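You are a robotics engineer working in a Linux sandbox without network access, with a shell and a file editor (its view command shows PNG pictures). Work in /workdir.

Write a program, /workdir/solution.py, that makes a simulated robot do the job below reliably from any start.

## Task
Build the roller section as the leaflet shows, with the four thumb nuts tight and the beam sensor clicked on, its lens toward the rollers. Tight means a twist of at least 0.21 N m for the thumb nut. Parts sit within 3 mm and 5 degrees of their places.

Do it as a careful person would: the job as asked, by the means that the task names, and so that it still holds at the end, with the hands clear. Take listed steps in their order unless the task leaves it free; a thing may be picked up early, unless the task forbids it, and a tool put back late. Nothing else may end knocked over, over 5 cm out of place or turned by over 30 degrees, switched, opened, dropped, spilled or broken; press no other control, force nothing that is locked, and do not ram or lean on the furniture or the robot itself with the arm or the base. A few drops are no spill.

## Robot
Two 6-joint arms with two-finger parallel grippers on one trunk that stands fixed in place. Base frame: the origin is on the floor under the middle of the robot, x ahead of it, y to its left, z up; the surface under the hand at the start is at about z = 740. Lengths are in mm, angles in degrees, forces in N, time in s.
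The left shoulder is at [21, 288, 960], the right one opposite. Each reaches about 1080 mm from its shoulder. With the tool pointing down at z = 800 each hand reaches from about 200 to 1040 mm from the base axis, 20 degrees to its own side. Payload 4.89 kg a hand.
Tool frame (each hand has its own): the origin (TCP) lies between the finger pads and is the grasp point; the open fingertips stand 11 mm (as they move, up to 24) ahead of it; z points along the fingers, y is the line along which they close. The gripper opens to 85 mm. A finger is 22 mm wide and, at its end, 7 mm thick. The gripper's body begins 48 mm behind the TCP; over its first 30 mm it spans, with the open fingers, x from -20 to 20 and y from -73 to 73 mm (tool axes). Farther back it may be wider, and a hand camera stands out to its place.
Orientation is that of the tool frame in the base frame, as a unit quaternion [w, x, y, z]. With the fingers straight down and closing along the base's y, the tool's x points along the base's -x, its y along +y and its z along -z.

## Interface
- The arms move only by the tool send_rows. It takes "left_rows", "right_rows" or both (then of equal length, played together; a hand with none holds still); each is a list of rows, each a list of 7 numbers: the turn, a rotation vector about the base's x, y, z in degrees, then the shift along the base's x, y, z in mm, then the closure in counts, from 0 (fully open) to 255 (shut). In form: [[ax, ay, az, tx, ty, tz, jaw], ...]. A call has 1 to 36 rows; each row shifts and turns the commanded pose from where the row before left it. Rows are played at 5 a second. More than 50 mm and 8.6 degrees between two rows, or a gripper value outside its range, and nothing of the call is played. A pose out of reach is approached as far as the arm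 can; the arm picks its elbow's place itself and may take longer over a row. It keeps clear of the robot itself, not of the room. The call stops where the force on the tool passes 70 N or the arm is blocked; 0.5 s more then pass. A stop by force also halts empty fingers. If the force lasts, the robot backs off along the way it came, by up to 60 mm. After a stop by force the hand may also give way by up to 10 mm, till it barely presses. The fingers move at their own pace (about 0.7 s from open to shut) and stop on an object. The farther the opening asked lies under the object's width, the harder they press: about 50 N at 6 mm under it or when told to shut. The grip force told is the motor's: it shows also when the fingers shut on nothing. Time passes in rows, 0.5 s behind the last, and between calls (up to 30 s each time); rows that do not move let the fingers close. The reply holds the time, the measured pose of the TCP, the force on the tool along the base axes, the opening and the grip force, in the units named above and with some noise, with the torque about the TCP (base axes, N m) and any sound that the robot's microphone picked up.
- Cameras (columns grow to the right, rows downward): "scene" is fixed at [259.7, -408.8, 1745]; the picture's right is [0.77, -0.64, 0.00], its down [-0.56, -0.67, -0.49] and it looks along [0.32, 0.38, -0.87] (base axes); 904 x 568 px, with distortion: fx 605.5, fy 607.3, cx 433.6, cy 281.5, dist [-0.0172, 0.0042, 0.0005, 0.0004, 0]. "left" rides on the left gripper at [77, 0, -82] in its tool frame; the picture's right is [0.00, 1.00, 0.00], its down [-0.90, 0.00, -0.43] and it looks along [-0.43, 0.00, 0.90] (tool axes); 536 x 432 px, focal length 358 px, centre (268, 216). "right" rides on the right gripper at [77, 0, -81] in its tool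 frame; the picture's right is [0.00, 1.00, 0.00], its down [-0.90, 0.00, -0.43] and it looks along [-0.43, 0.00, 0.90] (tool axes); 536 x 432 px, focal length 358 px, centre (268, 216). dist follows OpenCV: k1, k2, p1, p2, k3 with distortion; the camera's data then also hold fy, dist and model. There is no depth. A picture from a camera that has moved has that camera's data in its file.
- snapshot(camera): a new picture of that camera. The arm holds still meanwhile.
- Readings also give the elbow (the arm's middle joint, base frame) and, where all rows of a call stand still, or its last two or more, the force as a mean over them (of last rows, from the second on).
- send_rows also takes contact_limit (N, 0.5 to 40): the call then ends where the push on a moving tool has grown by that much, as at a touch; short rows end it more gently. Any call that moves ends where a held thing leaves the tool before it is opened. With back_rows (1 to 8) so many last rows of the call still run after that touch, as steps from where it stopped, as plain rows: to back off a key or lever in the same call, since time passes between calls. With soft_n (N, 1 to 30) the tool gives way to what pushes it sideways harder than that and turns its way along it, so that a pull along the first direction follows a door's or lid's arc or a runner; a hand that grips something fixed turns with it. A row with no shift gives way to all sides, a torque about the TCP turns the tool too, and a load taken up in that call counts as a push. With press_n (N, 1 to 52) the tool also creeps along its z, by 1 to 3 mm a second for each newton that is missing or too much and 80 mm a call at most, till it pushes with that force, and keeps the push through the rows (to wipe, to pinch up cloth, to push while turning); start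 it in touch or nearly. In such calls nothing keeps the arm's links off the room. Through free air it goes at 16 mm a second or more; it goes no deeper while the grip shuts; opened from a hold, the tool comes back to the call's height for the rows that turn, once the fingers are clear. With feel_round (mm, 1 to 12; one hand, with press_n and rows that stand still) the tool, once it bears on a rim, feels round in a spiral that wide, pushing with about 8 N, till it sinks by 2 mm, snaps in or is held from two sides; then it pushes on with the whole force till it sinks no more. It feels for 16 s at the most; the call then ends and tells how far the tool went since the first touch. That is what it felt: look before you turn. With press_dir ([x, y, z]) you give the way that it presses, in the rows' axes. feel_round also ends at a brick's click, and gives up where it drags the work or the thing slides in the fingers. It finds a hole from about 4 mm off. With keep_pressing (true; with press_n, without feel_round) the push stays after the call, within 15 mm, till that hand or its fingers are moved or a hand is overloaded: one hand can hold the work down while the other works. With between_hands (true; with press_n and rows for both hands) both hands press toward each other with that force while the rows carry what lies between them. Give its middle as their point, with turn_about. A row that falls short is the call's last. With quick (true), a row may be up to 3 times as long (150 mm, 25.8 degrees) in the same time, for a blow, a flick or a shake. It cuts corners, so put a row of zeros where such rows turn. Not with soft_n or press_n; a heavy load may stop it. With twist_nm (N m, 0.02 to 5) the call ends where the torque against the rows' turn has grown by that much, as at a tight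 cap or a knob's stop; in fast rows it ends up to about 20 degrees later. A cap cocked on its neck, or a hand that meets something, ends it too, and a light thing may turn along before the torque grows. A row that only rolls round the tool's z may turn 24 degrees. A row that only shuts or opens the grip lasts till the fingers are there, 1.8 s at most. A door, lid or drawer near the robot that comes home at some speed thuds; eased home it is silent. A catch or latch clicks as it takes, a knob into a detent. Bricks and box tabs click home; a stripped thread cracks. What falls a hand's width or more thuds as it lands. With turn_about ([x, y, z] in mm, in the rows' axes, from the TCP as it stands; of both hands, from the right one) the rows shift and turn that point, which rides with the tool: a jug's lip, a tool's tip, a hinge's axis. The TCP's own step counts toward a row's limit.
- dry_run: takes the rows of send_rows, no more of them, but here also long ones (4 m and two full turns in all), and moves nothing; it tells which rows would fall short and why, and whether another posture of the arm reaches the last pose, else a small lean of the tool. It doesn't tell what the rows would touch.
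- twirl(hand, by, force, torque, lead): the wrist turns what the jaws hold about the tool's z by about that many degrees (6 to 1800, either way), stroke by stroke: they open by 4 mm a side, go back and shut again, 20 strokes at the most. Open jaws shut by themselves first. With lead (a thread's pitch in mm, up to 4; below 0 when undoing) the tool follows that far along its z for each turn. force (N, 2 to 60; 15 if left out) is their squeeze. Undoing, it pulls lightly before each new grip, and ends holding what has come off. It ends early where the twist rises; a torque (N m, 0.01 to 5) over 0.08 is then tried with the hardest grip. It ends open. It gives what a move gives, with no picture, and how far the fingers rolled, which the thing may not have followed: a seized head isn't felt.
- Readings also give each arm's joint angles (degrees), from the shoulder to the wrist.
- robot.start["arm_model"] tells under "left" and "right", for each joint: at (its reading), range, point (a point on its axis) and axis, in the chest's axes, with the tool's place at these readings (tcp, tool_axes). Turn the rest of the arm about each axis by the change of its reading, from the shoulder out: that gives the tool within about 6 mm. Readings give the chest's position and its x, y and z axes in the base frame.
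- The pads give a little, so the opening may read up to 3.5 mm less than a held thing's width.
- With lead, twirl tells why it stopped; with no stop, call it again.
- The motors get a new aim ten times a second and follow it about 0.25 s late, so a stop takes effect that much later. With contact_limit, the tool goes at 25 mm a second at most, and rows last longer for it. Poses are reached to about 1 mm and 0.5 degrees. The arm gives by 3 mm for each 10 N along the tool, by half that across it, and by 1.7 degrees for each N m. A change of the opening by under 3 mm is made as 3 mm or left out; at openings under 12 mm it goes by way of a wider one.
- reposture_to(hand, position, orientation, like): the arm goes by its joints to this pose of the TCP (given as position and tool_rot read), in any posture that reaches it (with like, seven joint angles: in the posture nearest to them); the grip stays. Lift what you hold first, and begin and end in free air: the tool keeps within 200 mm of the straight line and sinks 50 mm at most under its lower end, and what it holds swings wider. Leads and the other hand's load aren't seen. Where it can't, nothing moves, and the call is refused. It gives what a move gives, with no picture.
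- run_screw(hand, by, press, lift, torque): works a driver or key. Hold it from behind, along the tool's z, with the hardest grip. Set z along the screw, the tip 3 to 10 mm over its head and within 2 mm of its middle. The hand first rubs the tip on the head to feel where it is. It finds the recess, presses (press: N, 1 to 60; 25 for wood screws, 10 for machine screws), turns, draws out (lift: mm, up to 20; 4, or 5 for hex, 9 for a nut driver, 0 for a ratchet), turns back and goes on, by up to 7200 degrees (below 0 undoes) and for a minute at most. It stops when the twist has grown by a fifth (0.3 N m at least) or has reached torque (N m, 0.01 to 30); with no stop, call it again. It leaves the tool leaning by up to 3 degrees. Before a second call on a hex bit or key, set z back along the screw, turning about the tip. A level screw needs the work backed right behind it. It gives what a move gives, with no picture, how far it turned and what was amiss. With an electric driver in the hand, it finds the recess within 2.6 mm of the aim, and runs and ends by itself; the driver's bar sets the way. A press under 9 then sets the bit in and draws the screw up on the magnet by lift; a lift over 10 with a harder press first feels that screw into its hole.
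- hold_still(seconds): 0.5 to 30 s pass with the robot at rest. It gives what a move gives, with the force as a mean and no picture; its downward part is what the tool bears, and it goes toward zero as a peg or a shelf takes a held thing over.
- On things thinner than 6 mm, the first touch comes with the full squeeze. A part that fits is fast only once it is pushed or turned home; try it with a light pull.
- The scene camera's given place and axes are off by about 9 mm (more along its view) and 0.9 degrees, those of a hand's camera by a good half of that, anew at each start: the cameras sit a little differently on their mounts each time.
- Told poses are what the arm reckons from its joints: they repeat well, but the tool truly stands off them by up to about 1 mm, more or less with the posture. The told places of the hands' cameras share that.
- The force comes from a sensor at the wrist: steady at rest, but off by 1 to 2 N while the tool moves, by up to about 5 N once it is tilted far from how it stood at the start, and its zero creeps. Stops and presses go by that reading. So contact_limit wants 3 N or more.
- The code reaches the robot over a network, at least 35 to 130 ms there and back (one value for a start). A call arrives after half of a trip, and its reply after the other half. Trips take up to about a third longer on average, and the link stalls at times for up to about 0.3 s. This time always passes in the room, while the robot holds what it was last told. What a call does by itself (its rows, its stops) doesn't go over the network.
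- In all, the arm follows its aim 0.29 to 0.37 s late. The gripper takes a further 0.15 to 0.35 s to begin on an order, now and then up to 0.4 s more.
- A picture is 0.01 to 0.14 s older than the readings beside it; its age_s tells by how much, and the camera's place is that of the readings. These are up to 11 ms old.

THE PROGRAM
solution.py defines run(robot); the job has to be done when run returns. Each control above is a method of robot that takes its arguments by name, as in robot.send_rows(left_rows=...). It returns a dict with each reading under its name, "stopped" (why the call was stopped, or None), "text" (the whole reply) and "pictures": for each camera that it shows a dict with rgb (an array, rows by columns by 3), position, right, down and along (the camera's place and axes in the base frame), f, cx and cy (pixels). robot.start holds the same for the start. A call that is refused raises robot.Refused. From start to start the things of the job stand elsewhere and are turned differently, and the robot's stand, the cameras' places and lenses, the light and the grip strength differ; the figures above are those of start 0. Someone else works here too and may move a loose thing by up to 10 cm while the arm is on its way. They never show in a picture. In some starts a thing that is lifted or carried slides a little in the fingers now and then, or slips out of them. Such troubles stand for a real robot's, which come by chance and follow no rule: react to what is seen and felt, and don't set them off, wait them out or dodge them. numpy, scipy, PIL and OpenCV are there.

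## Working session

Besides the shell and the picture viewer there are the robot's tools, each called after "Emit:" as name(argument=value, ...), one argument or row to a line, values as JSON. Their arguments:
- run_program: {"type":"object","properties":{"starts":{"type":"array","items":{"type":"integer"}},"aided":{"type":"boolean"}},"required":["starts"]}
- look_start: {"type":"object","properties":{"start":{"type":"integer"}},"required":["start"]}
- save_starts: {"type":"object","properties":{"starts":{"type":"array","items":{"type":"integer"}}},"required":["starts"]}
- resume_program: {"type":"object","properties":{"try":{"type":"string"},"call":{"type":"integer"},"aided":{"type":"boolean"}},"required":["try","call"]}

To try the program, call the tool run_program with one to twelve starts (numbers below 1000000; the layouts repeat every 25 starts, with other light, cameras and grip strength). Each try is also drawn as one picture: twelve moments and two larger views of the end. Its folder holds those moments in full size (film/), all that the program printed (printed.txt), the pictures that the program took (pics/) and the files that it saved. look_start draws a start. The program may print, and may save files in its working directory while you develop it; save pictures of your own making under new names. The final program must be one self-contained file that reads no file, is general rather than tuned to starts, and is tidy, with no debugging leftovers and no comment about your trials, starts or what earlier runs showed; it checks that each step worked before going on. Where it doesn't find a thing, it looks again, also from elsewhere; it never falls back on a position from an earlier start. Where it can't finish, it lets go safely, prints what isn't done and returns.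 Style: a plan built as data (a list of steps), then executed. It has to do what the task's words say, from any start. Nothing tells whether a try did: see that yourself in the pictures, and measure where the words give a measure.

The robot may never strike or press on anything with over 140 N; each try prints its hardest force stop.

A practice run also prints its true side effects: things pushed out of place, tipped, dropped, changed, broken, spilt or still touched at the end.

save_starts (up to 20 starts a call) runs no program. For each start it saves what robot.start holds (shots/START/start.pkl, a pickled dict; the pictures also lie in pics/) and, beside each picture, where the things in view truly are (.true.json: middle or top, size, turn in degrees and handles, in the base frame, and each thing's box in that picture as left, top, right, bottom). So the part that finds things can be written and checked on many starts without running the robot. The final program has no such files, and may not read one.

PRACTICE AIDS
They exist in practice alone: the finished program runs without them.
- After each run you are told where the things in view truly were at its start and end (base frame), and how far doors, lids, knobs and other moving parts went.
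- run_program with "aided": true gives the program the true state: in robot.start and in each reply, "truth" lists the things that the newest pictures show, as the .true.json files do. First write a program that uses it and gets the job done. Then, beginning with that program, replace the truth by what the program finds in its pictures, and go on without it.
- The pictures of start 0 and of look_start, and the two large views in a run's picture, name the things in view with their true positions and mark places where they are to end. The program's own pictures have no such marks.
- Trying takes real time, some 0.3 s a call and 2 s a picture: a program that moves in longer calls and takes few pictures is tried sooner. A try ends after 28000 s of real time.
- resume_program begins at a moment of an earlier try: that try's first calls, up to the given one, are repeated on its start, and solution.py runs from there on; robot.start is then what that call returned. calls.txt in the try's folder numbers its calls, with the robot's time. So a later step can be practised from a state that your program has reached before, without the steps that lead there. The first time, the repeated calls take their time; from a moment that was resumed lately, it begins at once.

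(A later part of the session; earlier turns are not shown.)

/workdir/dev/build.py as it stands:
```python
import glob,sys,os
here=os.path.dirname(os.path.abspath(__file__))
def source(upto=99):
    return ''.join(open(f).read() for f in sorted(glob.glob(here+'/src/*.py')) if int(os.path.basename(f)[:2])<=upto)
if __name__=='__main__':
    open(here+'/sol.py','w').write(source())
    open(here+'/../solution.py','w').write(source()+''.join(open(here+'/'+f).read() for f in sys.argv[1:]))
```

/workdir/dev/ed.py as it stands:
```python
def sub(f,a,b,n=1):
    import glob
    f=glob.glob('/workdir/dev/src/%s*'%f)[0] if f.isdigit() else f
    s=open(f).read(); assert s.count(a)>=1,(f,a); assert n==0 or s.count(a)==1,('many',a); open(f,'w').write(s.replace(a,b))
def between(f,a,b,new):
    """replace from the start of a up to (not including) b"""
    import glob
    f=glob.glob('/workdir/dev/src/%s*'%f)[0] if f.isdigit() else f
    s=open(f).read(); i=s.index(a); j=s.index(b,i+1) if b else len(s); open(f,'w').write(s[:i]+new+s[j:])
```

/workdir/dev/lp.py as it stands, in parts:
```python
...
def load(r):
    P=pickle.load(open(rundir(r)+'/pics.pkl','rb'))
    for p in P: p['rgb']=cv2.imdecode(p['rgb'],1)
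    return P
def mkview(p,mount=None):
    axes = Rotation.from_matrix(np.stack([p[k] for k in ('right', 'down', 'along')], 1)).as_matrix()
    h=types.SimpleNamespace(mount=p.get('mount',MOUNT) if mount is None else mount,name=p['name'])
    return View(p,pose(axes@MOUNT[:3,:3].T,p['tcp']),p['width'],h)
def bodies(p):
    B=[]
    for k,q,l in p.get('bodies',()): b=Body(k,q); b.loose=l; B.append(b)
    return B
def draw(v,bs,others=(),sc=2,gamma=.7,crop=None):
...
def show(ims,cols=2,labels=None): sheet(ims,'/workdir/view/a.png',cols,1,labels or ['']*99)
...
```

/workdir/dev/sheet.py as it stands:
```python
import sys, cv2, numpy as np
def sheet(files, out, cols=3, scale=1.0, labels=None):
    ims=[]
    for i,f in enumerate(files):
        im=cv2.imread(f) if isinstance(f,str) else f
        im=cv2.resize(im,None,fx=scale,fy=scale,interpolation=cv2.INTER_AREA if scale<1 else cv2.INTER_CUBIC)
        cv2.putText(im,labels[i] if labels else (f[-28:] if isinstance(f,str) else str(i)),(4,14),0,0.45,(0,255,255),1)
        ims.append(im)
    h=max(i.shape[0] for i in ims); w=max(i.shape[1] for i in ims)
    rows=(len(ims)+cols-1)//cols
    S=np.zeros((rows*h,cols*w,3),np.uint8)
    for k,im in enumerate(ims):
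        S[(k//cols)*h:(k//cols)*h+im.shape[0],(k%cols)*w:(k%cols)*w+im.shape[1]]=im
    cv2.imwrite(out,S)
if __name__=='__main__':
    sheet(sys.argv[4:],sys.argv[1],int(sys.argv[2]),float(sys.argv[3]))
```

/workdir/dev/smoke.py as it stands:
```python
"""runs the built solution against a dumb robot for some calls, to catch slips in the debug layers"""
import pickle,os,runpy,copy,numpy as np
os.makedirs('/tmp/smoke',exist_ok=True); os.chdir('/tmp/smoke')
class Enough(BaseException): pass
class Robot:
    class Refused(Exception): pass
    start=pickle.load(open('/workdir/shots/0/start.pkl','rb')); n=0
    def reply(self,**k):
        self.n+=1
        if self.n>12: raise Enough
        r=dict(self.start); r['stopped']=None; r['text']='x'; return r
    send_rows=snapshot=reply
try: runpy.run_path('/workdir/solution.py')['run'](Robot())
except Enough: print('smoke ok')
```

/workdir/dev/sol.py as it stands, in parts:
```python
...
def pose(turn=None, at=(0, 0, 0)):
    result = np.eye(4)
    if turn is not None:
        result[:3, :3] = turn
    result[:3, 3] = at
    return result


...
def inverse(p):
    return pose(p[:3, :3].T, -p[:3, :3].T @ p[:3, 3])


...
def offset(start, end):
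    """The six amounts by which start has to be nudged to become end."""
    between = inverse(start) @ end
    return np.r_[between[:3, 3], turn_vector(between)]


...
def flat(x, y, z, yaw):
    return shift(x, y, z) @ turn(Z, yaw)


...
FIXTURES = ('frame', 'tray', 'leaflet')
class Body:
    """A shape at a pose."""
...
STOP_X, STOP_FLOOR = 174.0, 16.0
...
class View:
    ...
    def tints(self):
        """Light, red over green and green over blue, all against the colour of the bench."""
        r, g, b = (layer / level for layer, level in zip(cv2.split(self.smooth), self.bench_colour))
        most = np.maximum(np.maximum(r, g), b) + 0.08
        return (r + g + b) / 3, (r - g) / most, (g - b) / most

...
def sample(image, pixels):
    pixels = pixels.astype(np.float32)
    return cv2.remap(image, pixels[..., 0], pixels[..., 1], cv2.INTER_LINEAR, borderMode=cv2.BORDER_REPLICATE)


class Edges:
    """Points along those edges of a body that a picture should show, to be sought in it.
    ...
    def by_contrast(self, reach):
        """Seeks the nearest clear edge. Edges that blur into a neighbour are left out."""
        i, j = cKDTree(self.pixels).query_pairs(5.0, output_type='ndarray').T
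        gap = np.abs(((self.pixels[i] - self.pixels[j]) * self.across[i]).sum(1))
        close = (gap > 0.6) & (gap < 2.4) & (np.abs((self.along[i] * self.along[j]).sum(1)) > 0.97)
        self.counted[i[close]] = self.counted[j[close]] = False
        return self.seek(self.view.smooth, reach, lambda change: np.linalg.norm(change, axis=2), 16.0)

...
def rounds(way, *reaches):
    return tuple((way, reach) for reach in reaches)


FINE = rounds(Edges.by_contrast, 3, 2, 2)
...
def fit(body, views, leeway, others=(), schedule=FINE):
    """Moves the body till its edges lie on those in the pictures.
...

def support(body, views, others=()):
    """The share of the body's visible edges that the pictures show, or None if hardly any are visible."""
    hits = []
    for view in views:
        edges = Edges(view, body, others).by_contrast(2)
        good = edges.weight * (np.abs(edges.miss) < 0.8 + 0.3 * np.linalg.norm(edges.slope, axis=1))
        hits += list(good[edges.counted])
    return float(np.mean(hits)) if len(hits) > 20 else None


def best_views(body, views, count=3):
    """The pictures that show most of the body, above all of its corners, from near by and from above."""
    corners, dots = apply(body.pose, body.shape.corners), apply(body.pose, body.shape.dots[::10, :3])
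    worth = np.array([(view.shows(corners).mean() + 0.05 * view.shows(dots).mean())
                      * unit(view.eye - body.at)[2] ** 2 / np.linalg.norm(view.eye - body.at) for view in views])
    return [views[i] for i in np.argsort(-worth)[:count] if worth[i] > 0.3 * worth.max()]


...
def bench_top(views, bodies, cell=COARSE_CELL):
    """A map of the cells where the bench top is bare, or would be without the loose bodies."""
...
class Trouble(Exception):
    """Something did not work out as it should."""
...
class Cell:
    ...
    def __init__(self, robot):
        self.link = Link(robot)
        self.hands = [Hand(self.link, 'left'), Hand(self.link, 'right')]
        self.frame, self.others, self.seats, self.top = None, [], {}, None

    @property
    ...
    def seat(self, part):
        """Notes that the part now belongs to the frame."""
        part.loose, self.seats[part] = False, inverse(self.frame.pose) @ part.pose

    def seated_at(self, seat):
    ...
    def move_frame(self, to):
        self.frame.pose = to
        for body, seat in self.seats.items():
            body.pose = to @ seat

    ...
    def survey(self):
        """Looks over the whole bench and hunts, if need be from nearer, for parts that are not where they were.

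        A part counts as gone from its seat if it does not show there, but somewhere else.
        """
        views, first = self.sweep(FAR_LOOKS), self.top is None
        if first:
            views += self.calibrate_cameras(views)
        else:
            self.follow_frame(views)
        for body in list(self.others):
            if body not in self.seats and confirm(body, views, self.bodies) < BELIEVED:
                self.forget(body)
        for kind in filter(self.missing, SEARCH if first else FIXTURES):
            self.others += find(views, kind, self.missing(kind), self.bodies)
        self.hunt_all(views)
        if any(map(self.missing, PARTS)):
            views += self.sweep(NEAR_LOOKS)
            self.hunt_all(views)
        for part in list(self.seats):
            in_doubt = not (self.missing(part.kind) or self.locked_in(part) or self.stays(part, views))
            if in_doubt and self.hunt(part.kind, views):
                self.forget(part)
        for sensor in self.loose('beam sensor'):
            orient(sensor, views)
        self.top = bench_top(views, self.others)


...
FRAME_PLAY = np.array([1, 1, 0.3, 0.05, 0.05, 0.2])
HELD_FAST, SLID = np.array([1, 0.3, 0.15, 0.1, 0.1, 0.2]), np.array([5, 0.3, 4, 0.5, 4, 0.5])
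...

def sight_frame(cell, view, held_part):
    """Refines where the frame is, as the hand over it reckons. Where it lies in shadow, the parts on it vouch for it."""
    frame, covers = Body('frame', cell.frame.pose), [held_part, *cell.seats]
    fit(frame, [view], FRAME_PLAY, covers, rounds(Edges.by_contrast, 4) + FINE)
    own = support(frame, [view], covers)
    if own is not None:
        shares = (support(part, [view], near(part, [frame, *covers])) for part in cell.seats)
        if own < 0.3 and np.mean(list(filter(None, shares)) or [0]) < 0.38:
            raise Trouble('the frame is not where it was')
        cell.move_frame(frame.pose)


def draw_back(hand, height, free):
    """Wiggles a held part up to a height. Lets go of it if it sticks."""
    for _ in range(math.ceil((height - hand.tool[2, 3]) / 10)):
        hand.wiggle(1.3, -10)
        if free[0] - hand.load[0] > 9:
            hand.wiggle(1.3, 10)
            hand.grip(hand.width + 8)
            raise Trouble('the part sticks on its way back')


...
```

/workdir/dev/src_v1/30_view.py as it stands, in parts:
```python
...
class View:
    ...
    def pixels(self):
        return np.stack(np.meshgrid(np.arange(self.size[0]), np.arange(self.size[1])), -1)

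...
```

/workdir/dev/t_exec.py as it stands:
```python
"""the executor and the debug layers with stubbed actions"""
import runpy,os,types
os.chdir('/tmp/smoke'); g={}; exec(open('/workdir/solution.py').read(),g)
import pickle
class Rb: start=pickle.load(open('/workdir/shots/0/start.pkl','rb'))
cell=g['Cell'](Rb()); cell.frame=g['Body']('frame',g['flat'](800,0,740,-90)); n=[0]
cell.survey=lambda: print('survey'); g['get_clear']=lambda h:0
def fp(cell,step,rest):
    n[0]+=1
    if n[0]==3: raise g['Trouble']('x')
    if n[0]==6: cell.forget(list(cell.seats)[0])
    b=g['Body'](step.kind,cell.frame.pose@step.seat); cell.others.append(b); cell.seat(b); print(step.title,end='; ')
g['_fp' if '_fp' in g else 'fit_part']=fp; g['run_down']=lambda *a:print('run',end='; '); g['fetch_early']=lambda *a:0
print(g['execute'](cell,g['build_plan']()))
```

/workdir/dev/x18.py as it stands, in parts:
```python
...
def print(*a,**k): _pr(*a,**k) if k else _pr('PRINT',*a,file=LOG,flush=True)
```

View /workdir/view/a.png

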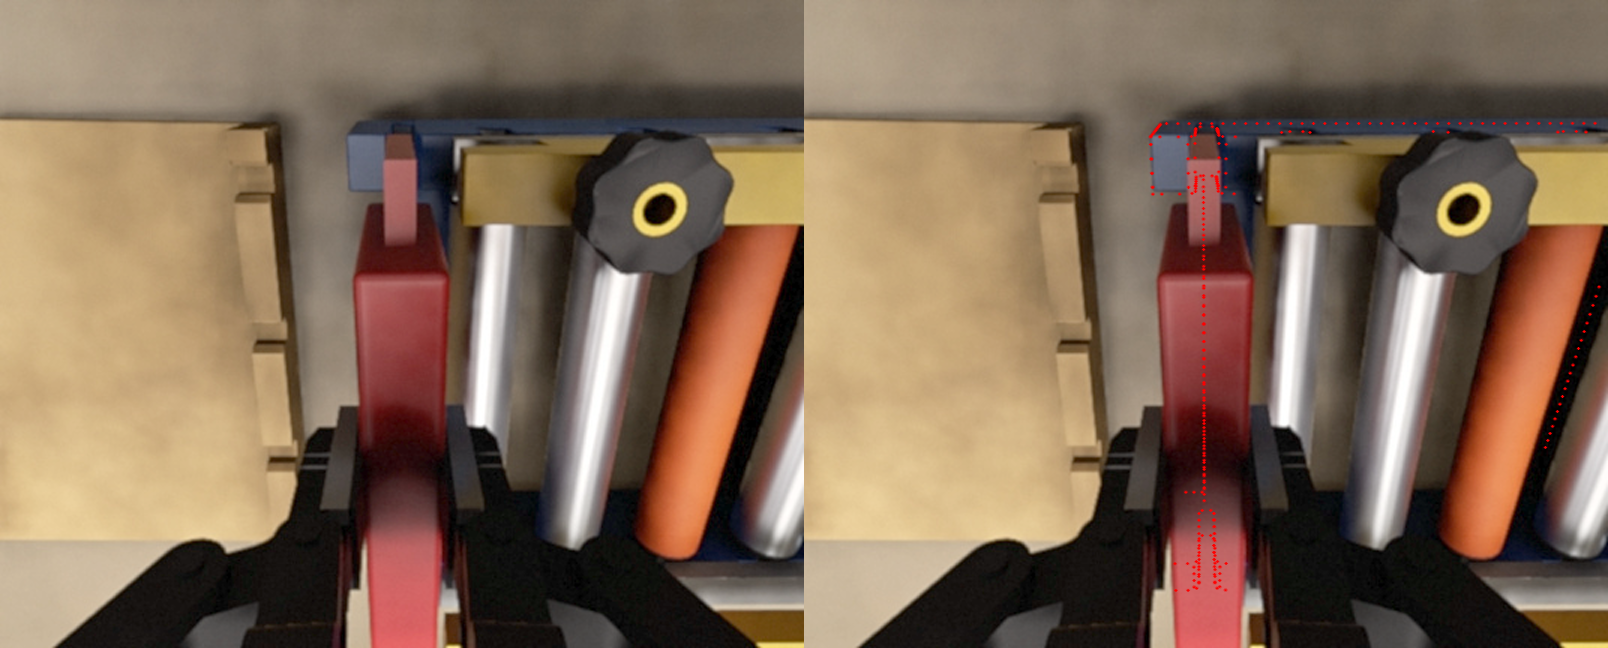

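```bash
cd /workdir/dev; cat > t1.py <<'E'
from lp import *
P=load('/workdir/runs/033_start10')
def sup(body,v,others):
    e=Edges(v,body,others).by_contrast(2)
    good=e.weight*(np.abs(e.miss)<.8+.3*np.linalg.norm(e.slope,axis=1))
    light=sample(v.tints[0],e.pixels[:,None]+np.array([-4,0,4])[None,:,None]*e.across[:,None]).max(1)
    return [(round(float(good[k].mean()),2),int(k.sum())) for k in (e.counted&(light>t) for t in (0,.25,.4,.55))]
for i in (275,292,308,325,342,359):
    p=P[i]; v=mkview(p); B=bodies(p)
    seats=[b for b in B[1:] if not b.loose and b.kind not in FIXTURES]
    st=Body('end stop',B[0].pose@flat(STOP_X,0,43.5+42,90)); fit(st,[v],SLID,(),rounds(Edges.by_contrast,8,5,4)+FINE)
    fr=Body('frame',B[0].pose); fit(fr,[v],FRAME_PLAY,[st]+seats,rounds(Edges.by_contrast,4)+FINE)
    print(i,sup(fr,v,[st]+seats),offset(B[0].pose,fr.pose))
show([draw(v,[fr],[st]+seats,2)],1)
E
python3 t1.py
```

```text
275 [(0.24, 117), (0.29, 96), (0.38, 61), (0.69, 30)] [ 0.13 -0.32  0.   -0.    0.   -0.05]
292 [(0.27, 122), (0.34, 98), (0.56, 42), (0.73, 30)] [ 0.13 -0.32  0.    0.    0.   -0.08]
308 [(0.29, 118), (0.36, 94), (0.39, 84), (0.76, 34)] [ 0.16 -0.39 -0.    0.    0.   -0.07]
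325 [(0.24, 117), (0.3, 94), (0.39, 55), (0.65, 30)] [ 0.18 -0.43 -0.    0.    0.   -0.07]
342 [(0.24, 137), (0.29, 114), (0.64, 41), (0.79, 29)] [ 0.16 -0.27 -0.    0.    0.   -0.04]
359 [(0.23, 135), (0.29, 109), (0.6, 42), (0.77, 31)] [ 0.04 -0.13 -0.    0.    0.   -0.03]
```

```bash
cd /workdir/dev; cat > fx11.py <<'E'
from ed import *
between('35','def support(','def best_views','''def support(body, views, others=(), least_light=0.0):
    """The share of the body's visible edges that the pictures show, or None if hardly any are visible.

    Edges with no more than the least light on both sides do not count as visible.
    """
    hits = []
    for view in views:
        edges = Edges(view, body, others).by_contrast(2)
        good = edges.weight * (np.abs(edges.miss) < 0.8 + 0.3 * np.linalg.norm(edges.slope, axis=1))
        if len(good):
            light = sample(view.tints[0], edges.pixels + np.multiply.outer((-4, 0, 4), edges.across)).max(0)
            hits += list(good[edges.counted & (light >= least_light)])
    return float(np.mean(hits)) if len(hits) > 20 else None


''')
sub('35','Edges with no more than the least light on both sides do not count as visible.','An edge counts as visible only if it has the least light on one side.')
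between('70','def sight_frame(','def draw_back','''def sight_frame(cell, view, held_part):
    """Refines where the frame is, as the hand over it reckons. A poor match calls for a survey, if none is fresh."""
    frame, covers = Body('frame', cell.frame.pose), [held_part, *cell.seats]
    fit(frame, [view], FRAME_PLAY, covers, rounds(Edges.by_contrast, 4) + FINE)
    match = support(frame, [view], covers, least_light=0.5)
    if match is None:
        return
    if match < 0.3 and not cell.surveyed:
        raise Trouble('the frame is not where it was')
    cell.move_frame(frame.pose)


''')
sub('60',"""        self.frame, self.others, self.seats, self.top = None, [], {}, None
""","""        self.frame, self.others, self.seats, self.top, self.surveyed = None, [], {}, None, False
""")
sub('60',"""        part.loose, self.seats[part] = False, inverse(self.frame.pose) @ part.pose
""","""        self.seats[part] = inverse(self.frame.pose) @ part.pose
        part.loose = self.surveyed = False
""")
sub('60',"""        self.top = bench_top(views, self.others)
""","""        self.top, self.surveyed = bench_top(views, self.others), True
""")
E
python3 fx11.py; python3 build.py; awk 'length>120{print FILENAME": "FNR": "length}' src/*.py; python3 smoke.py; python3 lint.py | grep -v unused; python3 t_exec.py | tail -5
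cat > t1.py <<'E'
from lp import *
import re
R=[]
for run in sorted(glob.glob('/workdir/runs/03[23]*')):
    P=load(run); last=None
    for l in open(run+'/log.txt'):
        m=re.match(r'  #\d+ snap (\d+)',l)
        if m: last=int(m[1])
        if l.startswith(' inhand'): pass
        if l.startswith(' frame [') and last+1<len(P):
            p=P[last]; v=mkview(p); B=bodies(p); row=[]
            seats=[b for b in B[1:] if not b.loose and b.kind not in FIXTURES]
            fr=Body('frame',B[0].pose); 
            R.append((support(fr,[v],seats,0.5),support(fr,[v],seats),run[-12:],last))
print(len(R),sum(r[0] is None for r in R),[r for r in R if r[0] is None or r[0]<.3])
E
python3 t1.py
```

```text
smoke ok
attr? part sum 524
long lines 0 of 2321
lane roller in slot 1; lane roller in slot 2; lane roller in slot 3: x
survey
lane roller in slot 3; lane roller in slot 4; lane roller in slot 5; lane roller in slot 1; lane roller in slot 7; lane roller in slot 8; brake roller in slot 6; survey
far keeper bar; near keeper bar; far guide rail; near guide rail; far left thumb nut; run; far right thumb nut; run; near left thumb nut; run; near right thumb nut; run; end stop; beam sensor; survey
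[]
309 0 [(0.2004530280828476, 0.14900025725364685, 's/032_start1', 214), (0.15866799652576447, 0.12587440013885498, '/032_start14', 194), (0.2661815881729126, 0.31265193223953247, '/032_start15', 278), (0.16219724714756012, 0.1432631015777588, '/032_start18', 45), (0.2446056306362152, 0.1994849443435669, 's/032_start9', 270), (0.15787826478481293, 0.10504689812660217, '/033_start10', 275), (0.16214317083358765, 0.1235450729727745, '/033_start10', 292), (0.1954883337020874, 0.11247961968183517, '/033_start10', 308), (0.170375257730484, 0.1047855019569397, '/033_start10', 325), (0.20672492682933807, 0.13930775225162506, '/033_start10', 342), (0.22476065158843994, 0.1436343938112259, '/033_start10', 359), (0.18326403200626373, 0.12674249708652496, '/033_start11', 193), (0.050847455859184265, 0.3349767029285431, '/033_start11', 219), (0.23608671128749847, 0.2686237692832947, '/033_start13', 88), (0.2639085054397583, 0.2497497946023941, '/033_start17', 248), (0.22527815401554108, 0.2697073519229889, '/033_start19', 122), (0.17003421485424042, 0.1453319936990738, 's/033_start3', 242), (0.29681506752967834, 0.17885009944438934, 's/033_start7', 181), (0.08259300142526627, 0.17123518884181976, 's/033_start7', 313)]
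```

```bash
cd /workdir/dev; cat src/50_plan.py
```

```text
# ------------------------------------------------------------------------------------ room for the gripper

def skin(x, y, z, step):
    """Points all over the surface of a box."""
    points = np.array(list(itertools.product(*(spaced(*span, step) for span in (x, y, z)))))
    return points[((points == points.min(0)) | (points == points.max(0))).any(1)]


# How thick a finger and its links are, by the height above its tip.
FINGER = ((0, 7.5), (10, 7.5), (10.4, 13.7), (35, 13.7), (41, 21), (47, 31), (56, 32), (67, 39), (80, 44), (96, 50))


@lru_cache
def finger_points(width, opening):
    """Points around the room that the fingers and their links sweep as they shut from an opening to a width."""
    layers, inner = [], opening / 2
    for rise in (*np.arange(0, 54, 3.5), *range(56, 103, 6)):
        outer = min(inner + np.interp(rise, *zip(*FINGER)), 73)
        half, z = 11 if rise < 36 else 14, tip_lead(width) - rise
        ring = np.array(list(itertools.product(spaced(-half, half, 3), spaced(width / 2, outer, 3), [z])))
        layers.append(ring[(np.abs(ring[:, 0]) == half) | (ring[:, 1] == outer) | (rise == 0)])
        if rise > 36:
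            layers.append([(x, y, z) for x in (-20, 20) for y in spaced(width / 2, inner + 13, 4)])
    points = np.vstack(layers)
    return np.vstack([points, points * (1, -1, 1)])


BODY_POINTS = np.vstack([skin((-20, 20), (-25, 25), (-78, -48), 9), skin((20, 70), (-15, 15), (-135, -105), 9),
                         apply(MOUNT, skin((-22, 22), (-22, 22), (-35, 2), 8))]
                        + [np.c_[circle((0, 0), 45, 24), np.full(24, z)] for z in range(-186, -77, 12)])
WRIST_RADIUS = 65


class Room:
    """How high things stand within an area, with margins of several sizes around them."""

    def __init__(self, bodies, area, margins=(6.0, 3.5, 2.0, 1.0), cell=1.0):
        self.corner, self.cell = area[0], cell
        heights = np.zeros(((area[1] - area[0]) / cell).astype(int), np.float32)
        for body in bodies:
            body.draw_top(heights, self.corner, cell)
        self.maps = []
        for margin in margins:
            span = np.arange(-int(margin / cell), int(margin / cell) + 1) * cell
            disk = (np.hypot(span, span[:, None]) <= margin + 0.3).astype(np.uint8)
            self.maps.append(np.maximum(cv2.dilate(heights, disk) + 0.6 * margin, TABLE + 0.5))
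        self.wide = cv2.dilate(self.maps[0], np.ones((int(1.6 * WRIST_RADIUS / cell),) * 2, np.uint8)) + WRIST_RADIUS

    def overlap(self, points, heights):
        """By how much the points would have to rise to clear a map."""
        cells = ((points[:, :2] - self.corner) / self.cell).round().astype(int)
        return (heights.take(np.ravel_multi_index(cells.T, heights.shape, 'clip')) - points[:, 2]).max()

    def arm_overlap(self, hand, tool):
        return max(self.overlap(apply(tool, BODY_POINTS), self.maps[0]),
                   self.overlap(hand.posture(tool).joints, self.wide))

    def tightness(self, points):
        """A cost that grows as the points come near to things."""
        costs = (cost for cost, heights in zip((0, 1, 3, 8), self.maps) if self.overlap(points, heights) < 0)
        return next(costs, math.inf)


def around(point, reach):
    return point[:2] + np.array([[-reach], [reach]])


# ------------------------------------------------------------------------------------ grasps
# A grasp is the tool's pose in the axes of the part. A twin is a turn that leaves the part as it is
# or, in taking it, one by which it tips into the pads as they shut. Costs tell how awkward each is.

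Grasp = namedtuple('Grasp', 'tool width cost taken put')


def pinch(point, pitch, dip, width):
    """The tool pose aimed at a point, with the fingers' lowest corner dip under that."""
    lean = math.radians(pitch)
    return pointing(point, 0, pitch) @ shift(z=(dip - 11 * abs(math.sin(lean))) / math.cos(lean) - tip_lead(width))


def twins(rolls=(), level=0.0):
    """A long part turned end for end, and rolled either way about a line along it."""
    return [(turn(Z, yaw) @ shift(z=level) @ turn(X, roll) @ shift(z=-level), 0.2 * abs(roll))
            for roll in (0, *rolls, *np.negative(rolls)) for yaw in (0, 180)]


def lengthwise(width, level, dips, offsets, landmark, taken, put=twins()):
    """Grasps across a long part, best near its middle and with a landmark of it in the camera's view."""
    grasps, pitches = [], (0, 12, 24, 32, 40, 48, -15, -28, -36, -44, -52)
    for (dip, dip_per_degree, cost), along, pitch in itertools.product(dips, offsets, pitches):
        tool = pinch((-along, 0, level), pitch, dip + dip_per_degree * abs(pitch), width)
        _, down, ahead = apply(inverse(tool @ MOUNT), (-landmark, 0, level))
        unseen = ramp(-heading((ahead, down)), 24, 33)
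        cost += 0.03 * abs(along) + 5 * unseen + (0.05 if pitch > 0 else -0.09) * pitch
        grasps.append(Grasp(tool, width, cost, taken, put))
    return grasps


def overturned(rolls, width, level, dip, landmark):
    """Grasps of a long part that lies rolled over, about a line at a level of its own, by one of some angles."""
    dips = ((dip, 0, 2), (dip - 3.5, 0, 6))
    grasps = lengthwise(width, 0, dips, (-35, 0, 35, 53, 67), landmark, twins((11, 22), level))
    return [grasp._replace(tool=shift(z=level) @ roll @ grasp.tool) for roll in rolled(*rolls) for grasp in grasps]


def roller_grasps():
    """Grasps across the barrel and, for a roller that lies between others, across an end of the axle."""
    rolling = twins((9, 16, 22))
    nudging = [(twin @ shift(y=aside), cost + 4) for twin, cost in twins((9,)) for aside in (-3, 3)]
    ends = [Grasp(pinch((x, 0, 0), pitch, 6, 7.8), 7.8, 2, [(twin, 16) for twin, _ in twins()], twins())
            for x, pitch in ((-88, 0), (88, 0), (-90, -12), (90, 12))]
    barrel = lengthwise(24.5, 0, ((5.5, 0.1, 0), (3.0, 0.08, 3)), range(-60, 65, 10), 88, rolling + nudging, rolling)
    return barrel + ends


def nut_grasps():
    """Grasps from the top, from below and from the rim, and slanting ones that tip it from its rim onto a face."""
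    flats = [(turn(Z, 45 * i), 0) for i in range(8)]
    askew = flats + [(turn(Z, 45 * i + angle), 4) for i in range(8) for angle in (-13, 13)]
    width, edge = 25.9, turn(Y, -90)
    tools = [(pinch((0, 0, 2), pitch, 6 + 0.045 * pitch, width), 0.08 * pitch) for pitch in (0, 10, 19, 26, 31)]
    tools += [(turn(X, 180) @ pinch((0, 0, -2), pitch, 4.5, width), 1 + 0.08 * abs(pitch))
              for pitch in (0, 15, 28, -22)]
    tools += [(edge @ flat(1.8 + aside, 0, 0, yaw) @ pinch((0, 0, 0), pitch, 8, width),
               2 + 0.4 * abs(aside) + 0.08 * pitch)
              for aside, yaw, pitch in itertools.product((0, -7, 7), (0, 180), (0, 22))]
    for face, (yaw, pitch) in itertools.product(rolled(0, 180), ((0, 38), (180, -47), (180, -54))):
        lean = math.radians(abs(pitch))
        tip = (11.5 - 11 * math.cos(lean), 0, 11 * math.sin(lean) - 6.8)
        tools.append((face @ pointing(tip, yaw, pitch) @ shift(z=-tip_lead(width)), 5))
    faces = [Grasp(edge @ turn(Z, yaw) @ pinch((0, 0, 0), 0, 7, 16), 15.8, 6, flats, flats) for yaw in (90, -90)]
    return [Grasp(tool, width, cost, askew, flats) for tool, cost in tools] + faces


def sensor_grasps():
    """Grasps across each pair of faces, from all round."""
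    grasps = []
    for faces, width, cost in ((shift(), 25.9, 0), (turn(Z, 90), 22.0, 1), (turn(X, 90), 40.0, 2)):
        for side, lean, yaw in itertools.product((0, 90, 180, 270), (0, 12, -12, 24, -24, 35, -35, 45), (0, 180)):
            axes = faces @ turn(Y, side + lean) @ pointing((0, 0, 0), yaw)
            skews = [(axes @ turn(axis, angle) @ inverse(axes), 0.25 * abs(angle))
                     for axis, angle in ((X, 0), (X, 15), (X, -15), (Z, 15), (Z, -15))]
            taken = skews if width < 30 else skews[:1]
            grasps += [Grasp(axes @ shift(z=-back), width, cost + extra, taken, skews[:1])
                       for back, extra in ((21.5, 0), (27, 4))]
    return grasps


@lru_cache
def grasps_of(kind):
    """The grasps of a kind of part at which neither the palm nor the camera meets it, the cheapest first."""
    grasps = {
        'lane roller': roller_grasps,
        'brake roller': roller_grasps,
        'keeper bar': lambda: (lengthwise(15.8, 0, ((2.3, 0, 0),), range(-3, 82, 7), STUD_X, twins((11, 22)))
                               + overturned((90, -90), 7.8, 0, 6.3, STUD_X)),
        'guide rail': lambda: (lengthwise(15.8, 7, ((6.5, 0.12, 0),), range(-3, 82, 7), STUD_X, twins((11, 22), 7))
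                               + overturned((90, -90), 13.8, 7, 6.3, STUD_X)
                               + overturned((180,), 15.8, 7, 5.3, STUD_X)),
        'thumb nut': nut_grasps,
        'end stop': lambda: (lengthwise(18.0, 17, ((10, 0.1, 0), (3, 0.1, 2)), range(-60, 65, 12), 85,
                                        twins((8, 15, 22, 29, 35), 17))
                             + overturned((90, -90), 55.0, 0, 7, 85) + overturned((180,), 18.0, -17, 10, 85)),
        'beam sensor': sensor_grasps,
    }[kind]()
    return sorted((grasp for grasp in grasps if SHAPES[kind].depth(apply(grasp.tool, BODY_POINTS), 8).max() < -5),
                  key=lambda grasp: grasp.cost)


# A hold is a way for a hand to have a part at one place: which twin of its pose is meant, and how
# wide the fingers stand before they shut or after they let go. Gaps beside the part come with costs.
Hold = namedtuple('Hold', 'cost twin opening')
TAKING_GAPS, PUTTING_GAPS = ((8.0, 0), (5.5, 0.5), (3.5, 2), (2.2, 5)), ((5.5, 0), (3.5, 0.2), (2.2, 0.6))


def best_hold(hand, grasp, at, room, taking, most_tilt=58):
    best = Hold(math.inf, None, None)
    gaps = TAKING_GAPS if taking else PUTTING_GAPS
    for twin, cost in grasp.taken if taking else grasp.put:
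        tool = at @ twin @ grasp.tool
        if cost >= best.cost or -tool[2, 2] < math.cos(math.radians(most_tilt)):
            continue
        cost += hand.strain(tool) + 3 * (1 + tool[2, 2]) + hand.reluctance(tool)
        if cost >= best.cost or hand.posture(moved(tool, 25 * Z)).stretch > FULL_STRETCH + 1:
            continue
        if room.arm_overlap(hand, tool) > 0:
            continue
        for gap, penalty in reversed(gaps):
            opening = round(grasp.width + 2 * gap + 22 * abs(tool[2, 1]))
            tightness = room.tightness(apply(tool, finger_points(grasp.width, opening)))
            total = cost + penalty + tightness * (1 if taking else 0.4)
            if total == math.inf:
                break
            if total < best.cost:
                best = Hold(total, twin, opening)
    return best


# ------------------------------------------------------------------------------------ planning

# A move takes a part to a goal, where it is let go or where the other hand relays it. A drag draws a part
# along under the shut fingers.
Move = namedtuple('Move', 'cost part hand grasp pick goal place')
Relay = namedtuple('Relay', 'hand grasp twin')
Drag = namedtuple('Drag', 'cost part hand tool by goal')
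EXTRA_MOVE, TIGHT_PICK = 12.0, 8.0
MEETING, MEETING_ROOM, RELAY_GAP = (640, 0, TABLE + 190), 18, 10
MOST_TILT = {'beam sensor': 26, 'thumb nut': 37}


def stage_turns(kind):
    """The ways up and the headings in which a part may be put down on the bench."""
    if kind == 'beam sensor':
        rests = [(turn(Y, angle), range(0, 360, 45)) for angle in (0, 90, -90)]
        rests += [(rest, range(0, 360, 90)) for rest in rolled(90, -90, 180)]
    elif kind == 'thumb nut':
        rests = [(shift(), [0]), (turn(Y, 90), range(0, 360, 45)), (turn(X, 180), [0])]
    else:
        rests = [(rest, range(0, 180, 45)) for rest in rolled(*(0,) if kind.endswith('roller') else (0, 90, 180))]
    return [turn(Z, yaw) @ rest for rest, yaws in rests for yaw in yaws]


def sinks_into(part, by, other):
    """How deep a part would stand in another body after a shift."""
    return other.shape.depth(apply(inverse(other.pose) @ moved(part.pose, by), part.shape.filling), 0).max()


def slides_freely(part, by, others, play):
    """Whether a part can be shifted without running into one of the others."""
    length = np.linalg.norm(by)
    return all(sinks_into(part, share * by, other) < max(0.0, sinks_into(part, 0, other)) + play
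               for other in near(part, others, length) for share in spaced(0, 1, min(0.25, 15 / length)))


def lies_under(part, others, margin=2.5):
    """Whether a part would come within a margin of something above it, if it were lifted."""
    own = apply(part.pose, np.vstack([part.shape.filling, part.shape.corners]))
    for other in near(part, others, 0):
        now, *later = (other.shape.depth(apply(inverse(other.pose), own + rise * Z), 8) for rise in range(0, 50, 6))
        if other.kind != 'tray' and (np.max(later, 0) > np.maximum(-margin, now + 2.5)).any():
            return True
    return False


def way_out(part, fingers, others):
    """The shortest shift of a gripped part after which it lies under nothing and can be lifted."""
    if lies_under(part, others):
        room, along = Room(others, around(part.at, 400)), part.pose[:3, 0]
        ways = [along * np.sign(along[2]), *(apply(turn(Z, heading(along) + angle), X) for angle in range(0, 360, 45))]
        for play, length, way in itertools.product((1, 2.5), (8, 16, 26, 40, 60, 85), ways):
            by = length * way
            if (room.overlap(fingers + by, room.maps[-1]) < play and slides_freely(part, by, others, play)
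                    and not lies_under(Body(part.kind, moved(part.pose, by)), others)):
                return by + 3 * way
    return np.zeros(3)


def keep_apart(*holds, room=MEETING_ROOM):
    """Whether two grippers, each given by a part's pose and a grasp of it, leave each other room."""
    def gripper(at, grasp):
        fingers = finger_points(grasp.width, grasp.width + 2 * RELAY_GAP)
        return apply(at @ grasp.tool, np.vstack([fingers, BODY_POINTS]))

    first, second = itertools.starmap(gripper, holds)
    return cKDTree(first).query(second, distance_upper_bound=room)[0].min() > room


class Planner:
    """Finds moves that bring parts to their seats among the given bodies.

    An offer tells, for a hand and a grasp, the cost of the best goal, that goal and the hold there.
    """

    def __init__(self, hands, bodies, top):
        self.hands, self.bodies, self.top = hands, bodies, top

    def without(self, body):
        return Planner(self.hands, [other for other in self.bodies if other is not body], self.top)

    @cached_property
    def room(self):
        return Room(self.bodies, BENCH)

    def offer(self, kind, goals, most_tilt=58):
        """The offer of some goals, which come as pairs of a cost and a pose."""
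        goals = sorted(goals, key=lambda entry: entry[0])

        @lru_cache(None)
        def best_goal(hand, i):
            best = (math.inf, None, None)
            for cost, goal in itertools.takewhile(lambda entry: entry[0] < best[0], goals):
                hold = best_hold(hand, grasps_of(kind)[i], goal, self.room, False, most_tilt)
                if cost + hold.cost < best[0]:
                    best = (cost + hold.cost, goal, hold)
            return best
        return best_goal

    def best_move(self, part, offer, best=None):
        """The cheapest move of a part that is not among the bodies, unless the best so far is cheaper."""
        if lies_under(part, [other for other in self.bodies if other.loose], -2.5):
            return best
        for (i, grasp), hand in itertools.product(enumerate(grasps_of(part.kind)), self.hands):
            cost = grasp.cost + 30 * max(0.0, BELIEVED + 0.05 - part.trust)
            if best and cost + 1.5 > best.cost:
                break
            pick = best_hold(hand, grasp, part.pose, self.room, True)
            if cost + pick.cost < (best.cost if best else math.inf):
                onward, goal, place = offer(hand, i)
                if place:
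                    cost += pick.cost + onward + np.linalg.norm(goal[:3, 3] - part.at) / 300
                    best = cheapest([best, Move(cost, part, hand, grasp, pick, goal, place)])
        return best

    def stages(self, kind):
        """Poses in which a part of the kind can be put down on free parts of the bench, left, middle and right."""
        bare = self.top * (self.room.maps[0][::COARSE_CELL, ::COARSE_CELL] < TABLE + 1)
        free = COARSE_CELL * cv2.distanceTransform(bare, cv2.DIST_L2, 3)
        x, y = BENCH[0][:, None, None] + COARSE_CELL * np.indices(free.shape)
        poses = []
        for rest in stage_turns(kind):
            model = Body(kind, moved(rest, -apply(rest, SHAPES[kind].corners)[:, 2].min() * Z))
            half = int(model.radius / COARSE_CELL) + 1
            footprint = covered([model], (2 * half + 1,) * 2, around(model.at, half * COARSE_CELL), COARSE_CELL)
            clear = cv2.erode(free, footprint.astype(np.uint8), borderValue=0)
            merit = np.minimum(clear, 60) - 0.2 * np.maximum(x - 800, 0) - 0.04 * np.abs(y)
            for zone in (y > 200, np.abs(y) <= 200, y < -200):
                best = np.unravel_index(np.where(zone, merit, -np.inf).argmax(), merit.shape)
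                if clear[best] > 15:
                    poses.append(moved(model.pose, (x[best], y[best], TABLE)))
        return poses

    def seat_offer(self, kind, seat):
        return self.offer(kind, [(0, seat)], MOST_TILT.get(kind, 58))

    def stage_offer(self, kind, cost=0.0, or_else=()):
        return self.offer(kind, [*or_else, *((cost, at) for at in self.stages(kind))])

    def relay_offer(self, kind):
        """The offer to pass a long part to the other hand, which then has it a quarter turn nearer to upright."""
        def leaning_in(hand, tool):
            return hand.strain(tool) if -tool[2, 2] > 0.5 and -hand.side * tool[1, 2] > 0.5 else math.inf

        def best_goal(hand, i):
            giving, taker = grasps_of(kind)[i], next(other for other in self.hands if other is not hand)
            best = (math.inf, None, None)
            for (twin, _), yaw, roll in itertools.product(twins(), (0, 180), rolled(45, 135, 225, 315)):
                at = flat(*MEETING, yaw) @ roll
                first = 2 * EXTRA_MOVE + leaning_in(hand, at @ giving.tool)
                for grasp in itertools.takewhile(lambda grasp: first + grasp.cost < best[0], grasps_of(kind)):
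                    if grasp.tool[2, 2] < giving.tool[2, 2] - 0.5:
                        cost = first + grasp.cost + leaning_in(taker, at @ twin @ grasp.tool)
                        if cost < best[0] and keep_apart((at, giving), (at @ twin, grasp)):
                            best = (cost, at, Relay(taker, grasp, twin))
            return best
        return best_goal

    def staged_offer(self, kind, offer):
        """The offer to put a part down where the given offer can be taken up next."""
        moves = (self.best_move(Body(kind, at), offer) for at in self.stages(kind))
        return self.offer(kind, [(move.cost + EXTRA_MOVE, move.part.pose) for move in moves if move])

    def first_move(self, parts, seat, later=None):
        """The first of at most four moves that bring one of the parts to the seat.

        With later, the planner for the time when the seat is ready, it is a move to a free spot.
        """
        kind, onward, best = parts[0].kind, later or self, None
        if len(parts) == 1:
            onward = onward.without(parts[0])
        offer = onward.seat_offer(kind, seat)
        for extra in range(4):
            offer = onward.staged_offer(kind, offer) if extra else offer
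            for part in parts if extra or not later else ():
                best = self.without(part).best_move(part, offer, best)
            if best and best.cost < EXTRA_MOVE * (extra + 1.5):
                break
        return best

    def relay_move(self, parts):
        """A move that turns over a long part."""
        return cheapest(self.without(part).best_move(part, self.relay_offer(part.kind))
                        for part in parts if part.shape.long and part.pose[2, 2] < 0.8)

    def clearing_move(self, parts, seat, best):
        """A move that takes a loose part out of the way of one of the parts, unless the best so far is cheaper."""
        offer = self.stage_offer(parts[0].kind, EXTRA_MOVE, [(0, seat)])
        for part in parts:
            for other in near(part, self.bodies, 0):
                planner = self.without(other)
                then = planner.without(part).best_move(part, offer) if other.loose and other not in parts else None
                if then and not (best and best.cost < then.cost + EXTRA_MOVE):
                    best = planner.best_move(other, self.stage_offer(other.kind, then.cost + EXTRA_MOVE / 2), best)
        return best

    def on_top(self, point):
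        """Whether a point lies over the bench, well away from its edges."""
        i, j = ((point[:2] - BENCH[0]) / COARSE_CELL).astype(int)
        return min(i, j) > 4 and self.top[i - 4:i + 5, j - 4:j + 5].sum() > 40

    def touch(self, part, by, axis):
        """The cost, the hand and the tool pose, square to an axis, with which to press on a part and draw it along."""
        best, middle = (math.inf, None, None), np.median(part.shape.filling, 0)
        points, way = apply(part.pose, part.shape.filling), unit(by)
        alongs = np.array([0, -0.4, 0.4, -0.8, 0.8] if part.shape.long else [0]) * part.shape.high[0]
        asides = [0 * way, 4 * way, *apply(turn(Z, axis), circle((0, 0), 8, 4) @ [X, Y])]
        for along, aside, yaw, pitch in itertools.product(alongs, asides, (0, 90, 180, 270), (0, 25, 42)):
            spot = apply(part.pose, middle + along * X) + aside
            spot[2] = points[np.linalg.norm(points[:, :2] - spot[:2], axis=1) < 12, 2].max()
            tool = pointing(spot, axis + yaw, pitch) @ shift(-11 * (pitch > 0), 0, -tip_lead(0))
            awkward = 0.05 * abs(along) + 0.3 * np.linalg.norm(aside) + 0.15 * pitch + abs(tool[:3, 1] @ way)
            for hand in self.hands if awkward < best[0] else ():
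                cost = awkward + hand.reluctance(tool) + hand.strain(moved(tool, 25 * Z)) + hand.strain(moved(tool, by))
                for at in (moved(tool, length * way) for length in spaced(0, np.linalg.norm(by), 45)):
                    if cost < best[0]:
                        free = self.room.arm_overlap(hand, at) < 0
                        cost += self.room.tightness(apply(at, finger_points(0, 0))) / 4 if free else math.inf
                best = min(best, (cost, hand, tool), key=lambda entry: entry[0])
        return best

    def drag(self, part, best=None):
        """A drag after which the part is easier to grip, unless the best so far is cheaper.

        Long parts go by their own axes, small ones by the frame's. A roller rolls half the way.
        """
        planner, offer = self.without(part), self.stage_offer(part.kind)
        axis = level_heading((part if part.shape.long else self.bodies[0]).pose)
        for length, angle in itertools.product((20, 45, 80, 130, 200, 270), range(0, 360, 45)):
            by = goes = apply(turn(Z, axis + angle), length * X)
            if part.kind.endswith('roller') and angle % 180:
                if length > 20 or angle % 90:
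                    continue
                goes = by / 2
            if self.on_top(part.at + goes) and slides_freely(part, goes, planner.bodies, 0.7):
                cost, hand, tool = planner.touch(part, by, axis)
                cost += EXTRA_MOVE + 0.05 * length
                if cost < (best.cost if best else math.inf):
                    then = planner.best_move(Body(part.kind, moved(part.pose, goes)), offer)
                    best = cheapest([best, then and Drag(cost + then.cost, part, hand, tool, by, then.part.pose)])
        return best

    def next_move(self, parts, seat):
        best = self.first_move(parts, seat) or self.relay_move(parts)
        if not (best and best.pick.cost < TIGHT_PICK):
            best = self.clearing_move(parts, seat, best)
        for part in parts if not (best and best.pick.cost < 2 * TIGHT_PICK) else ():
            best = self.drag(part, best)
        return best

    def aside_move(self, part):
        return self.without(part).best_move(part, self.stage_offer(part.kind)) or self.drag(part)


def cheapest(moves):
    return min(filter(None, moves), key=lambda move: move.cost, default=None)
```

```bash
cd /workdir/dev; python3 build.py dbg.py; python3 smoke.py; grep -c DROPPED ../solution.py
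```

```text
smoke ok
0
```

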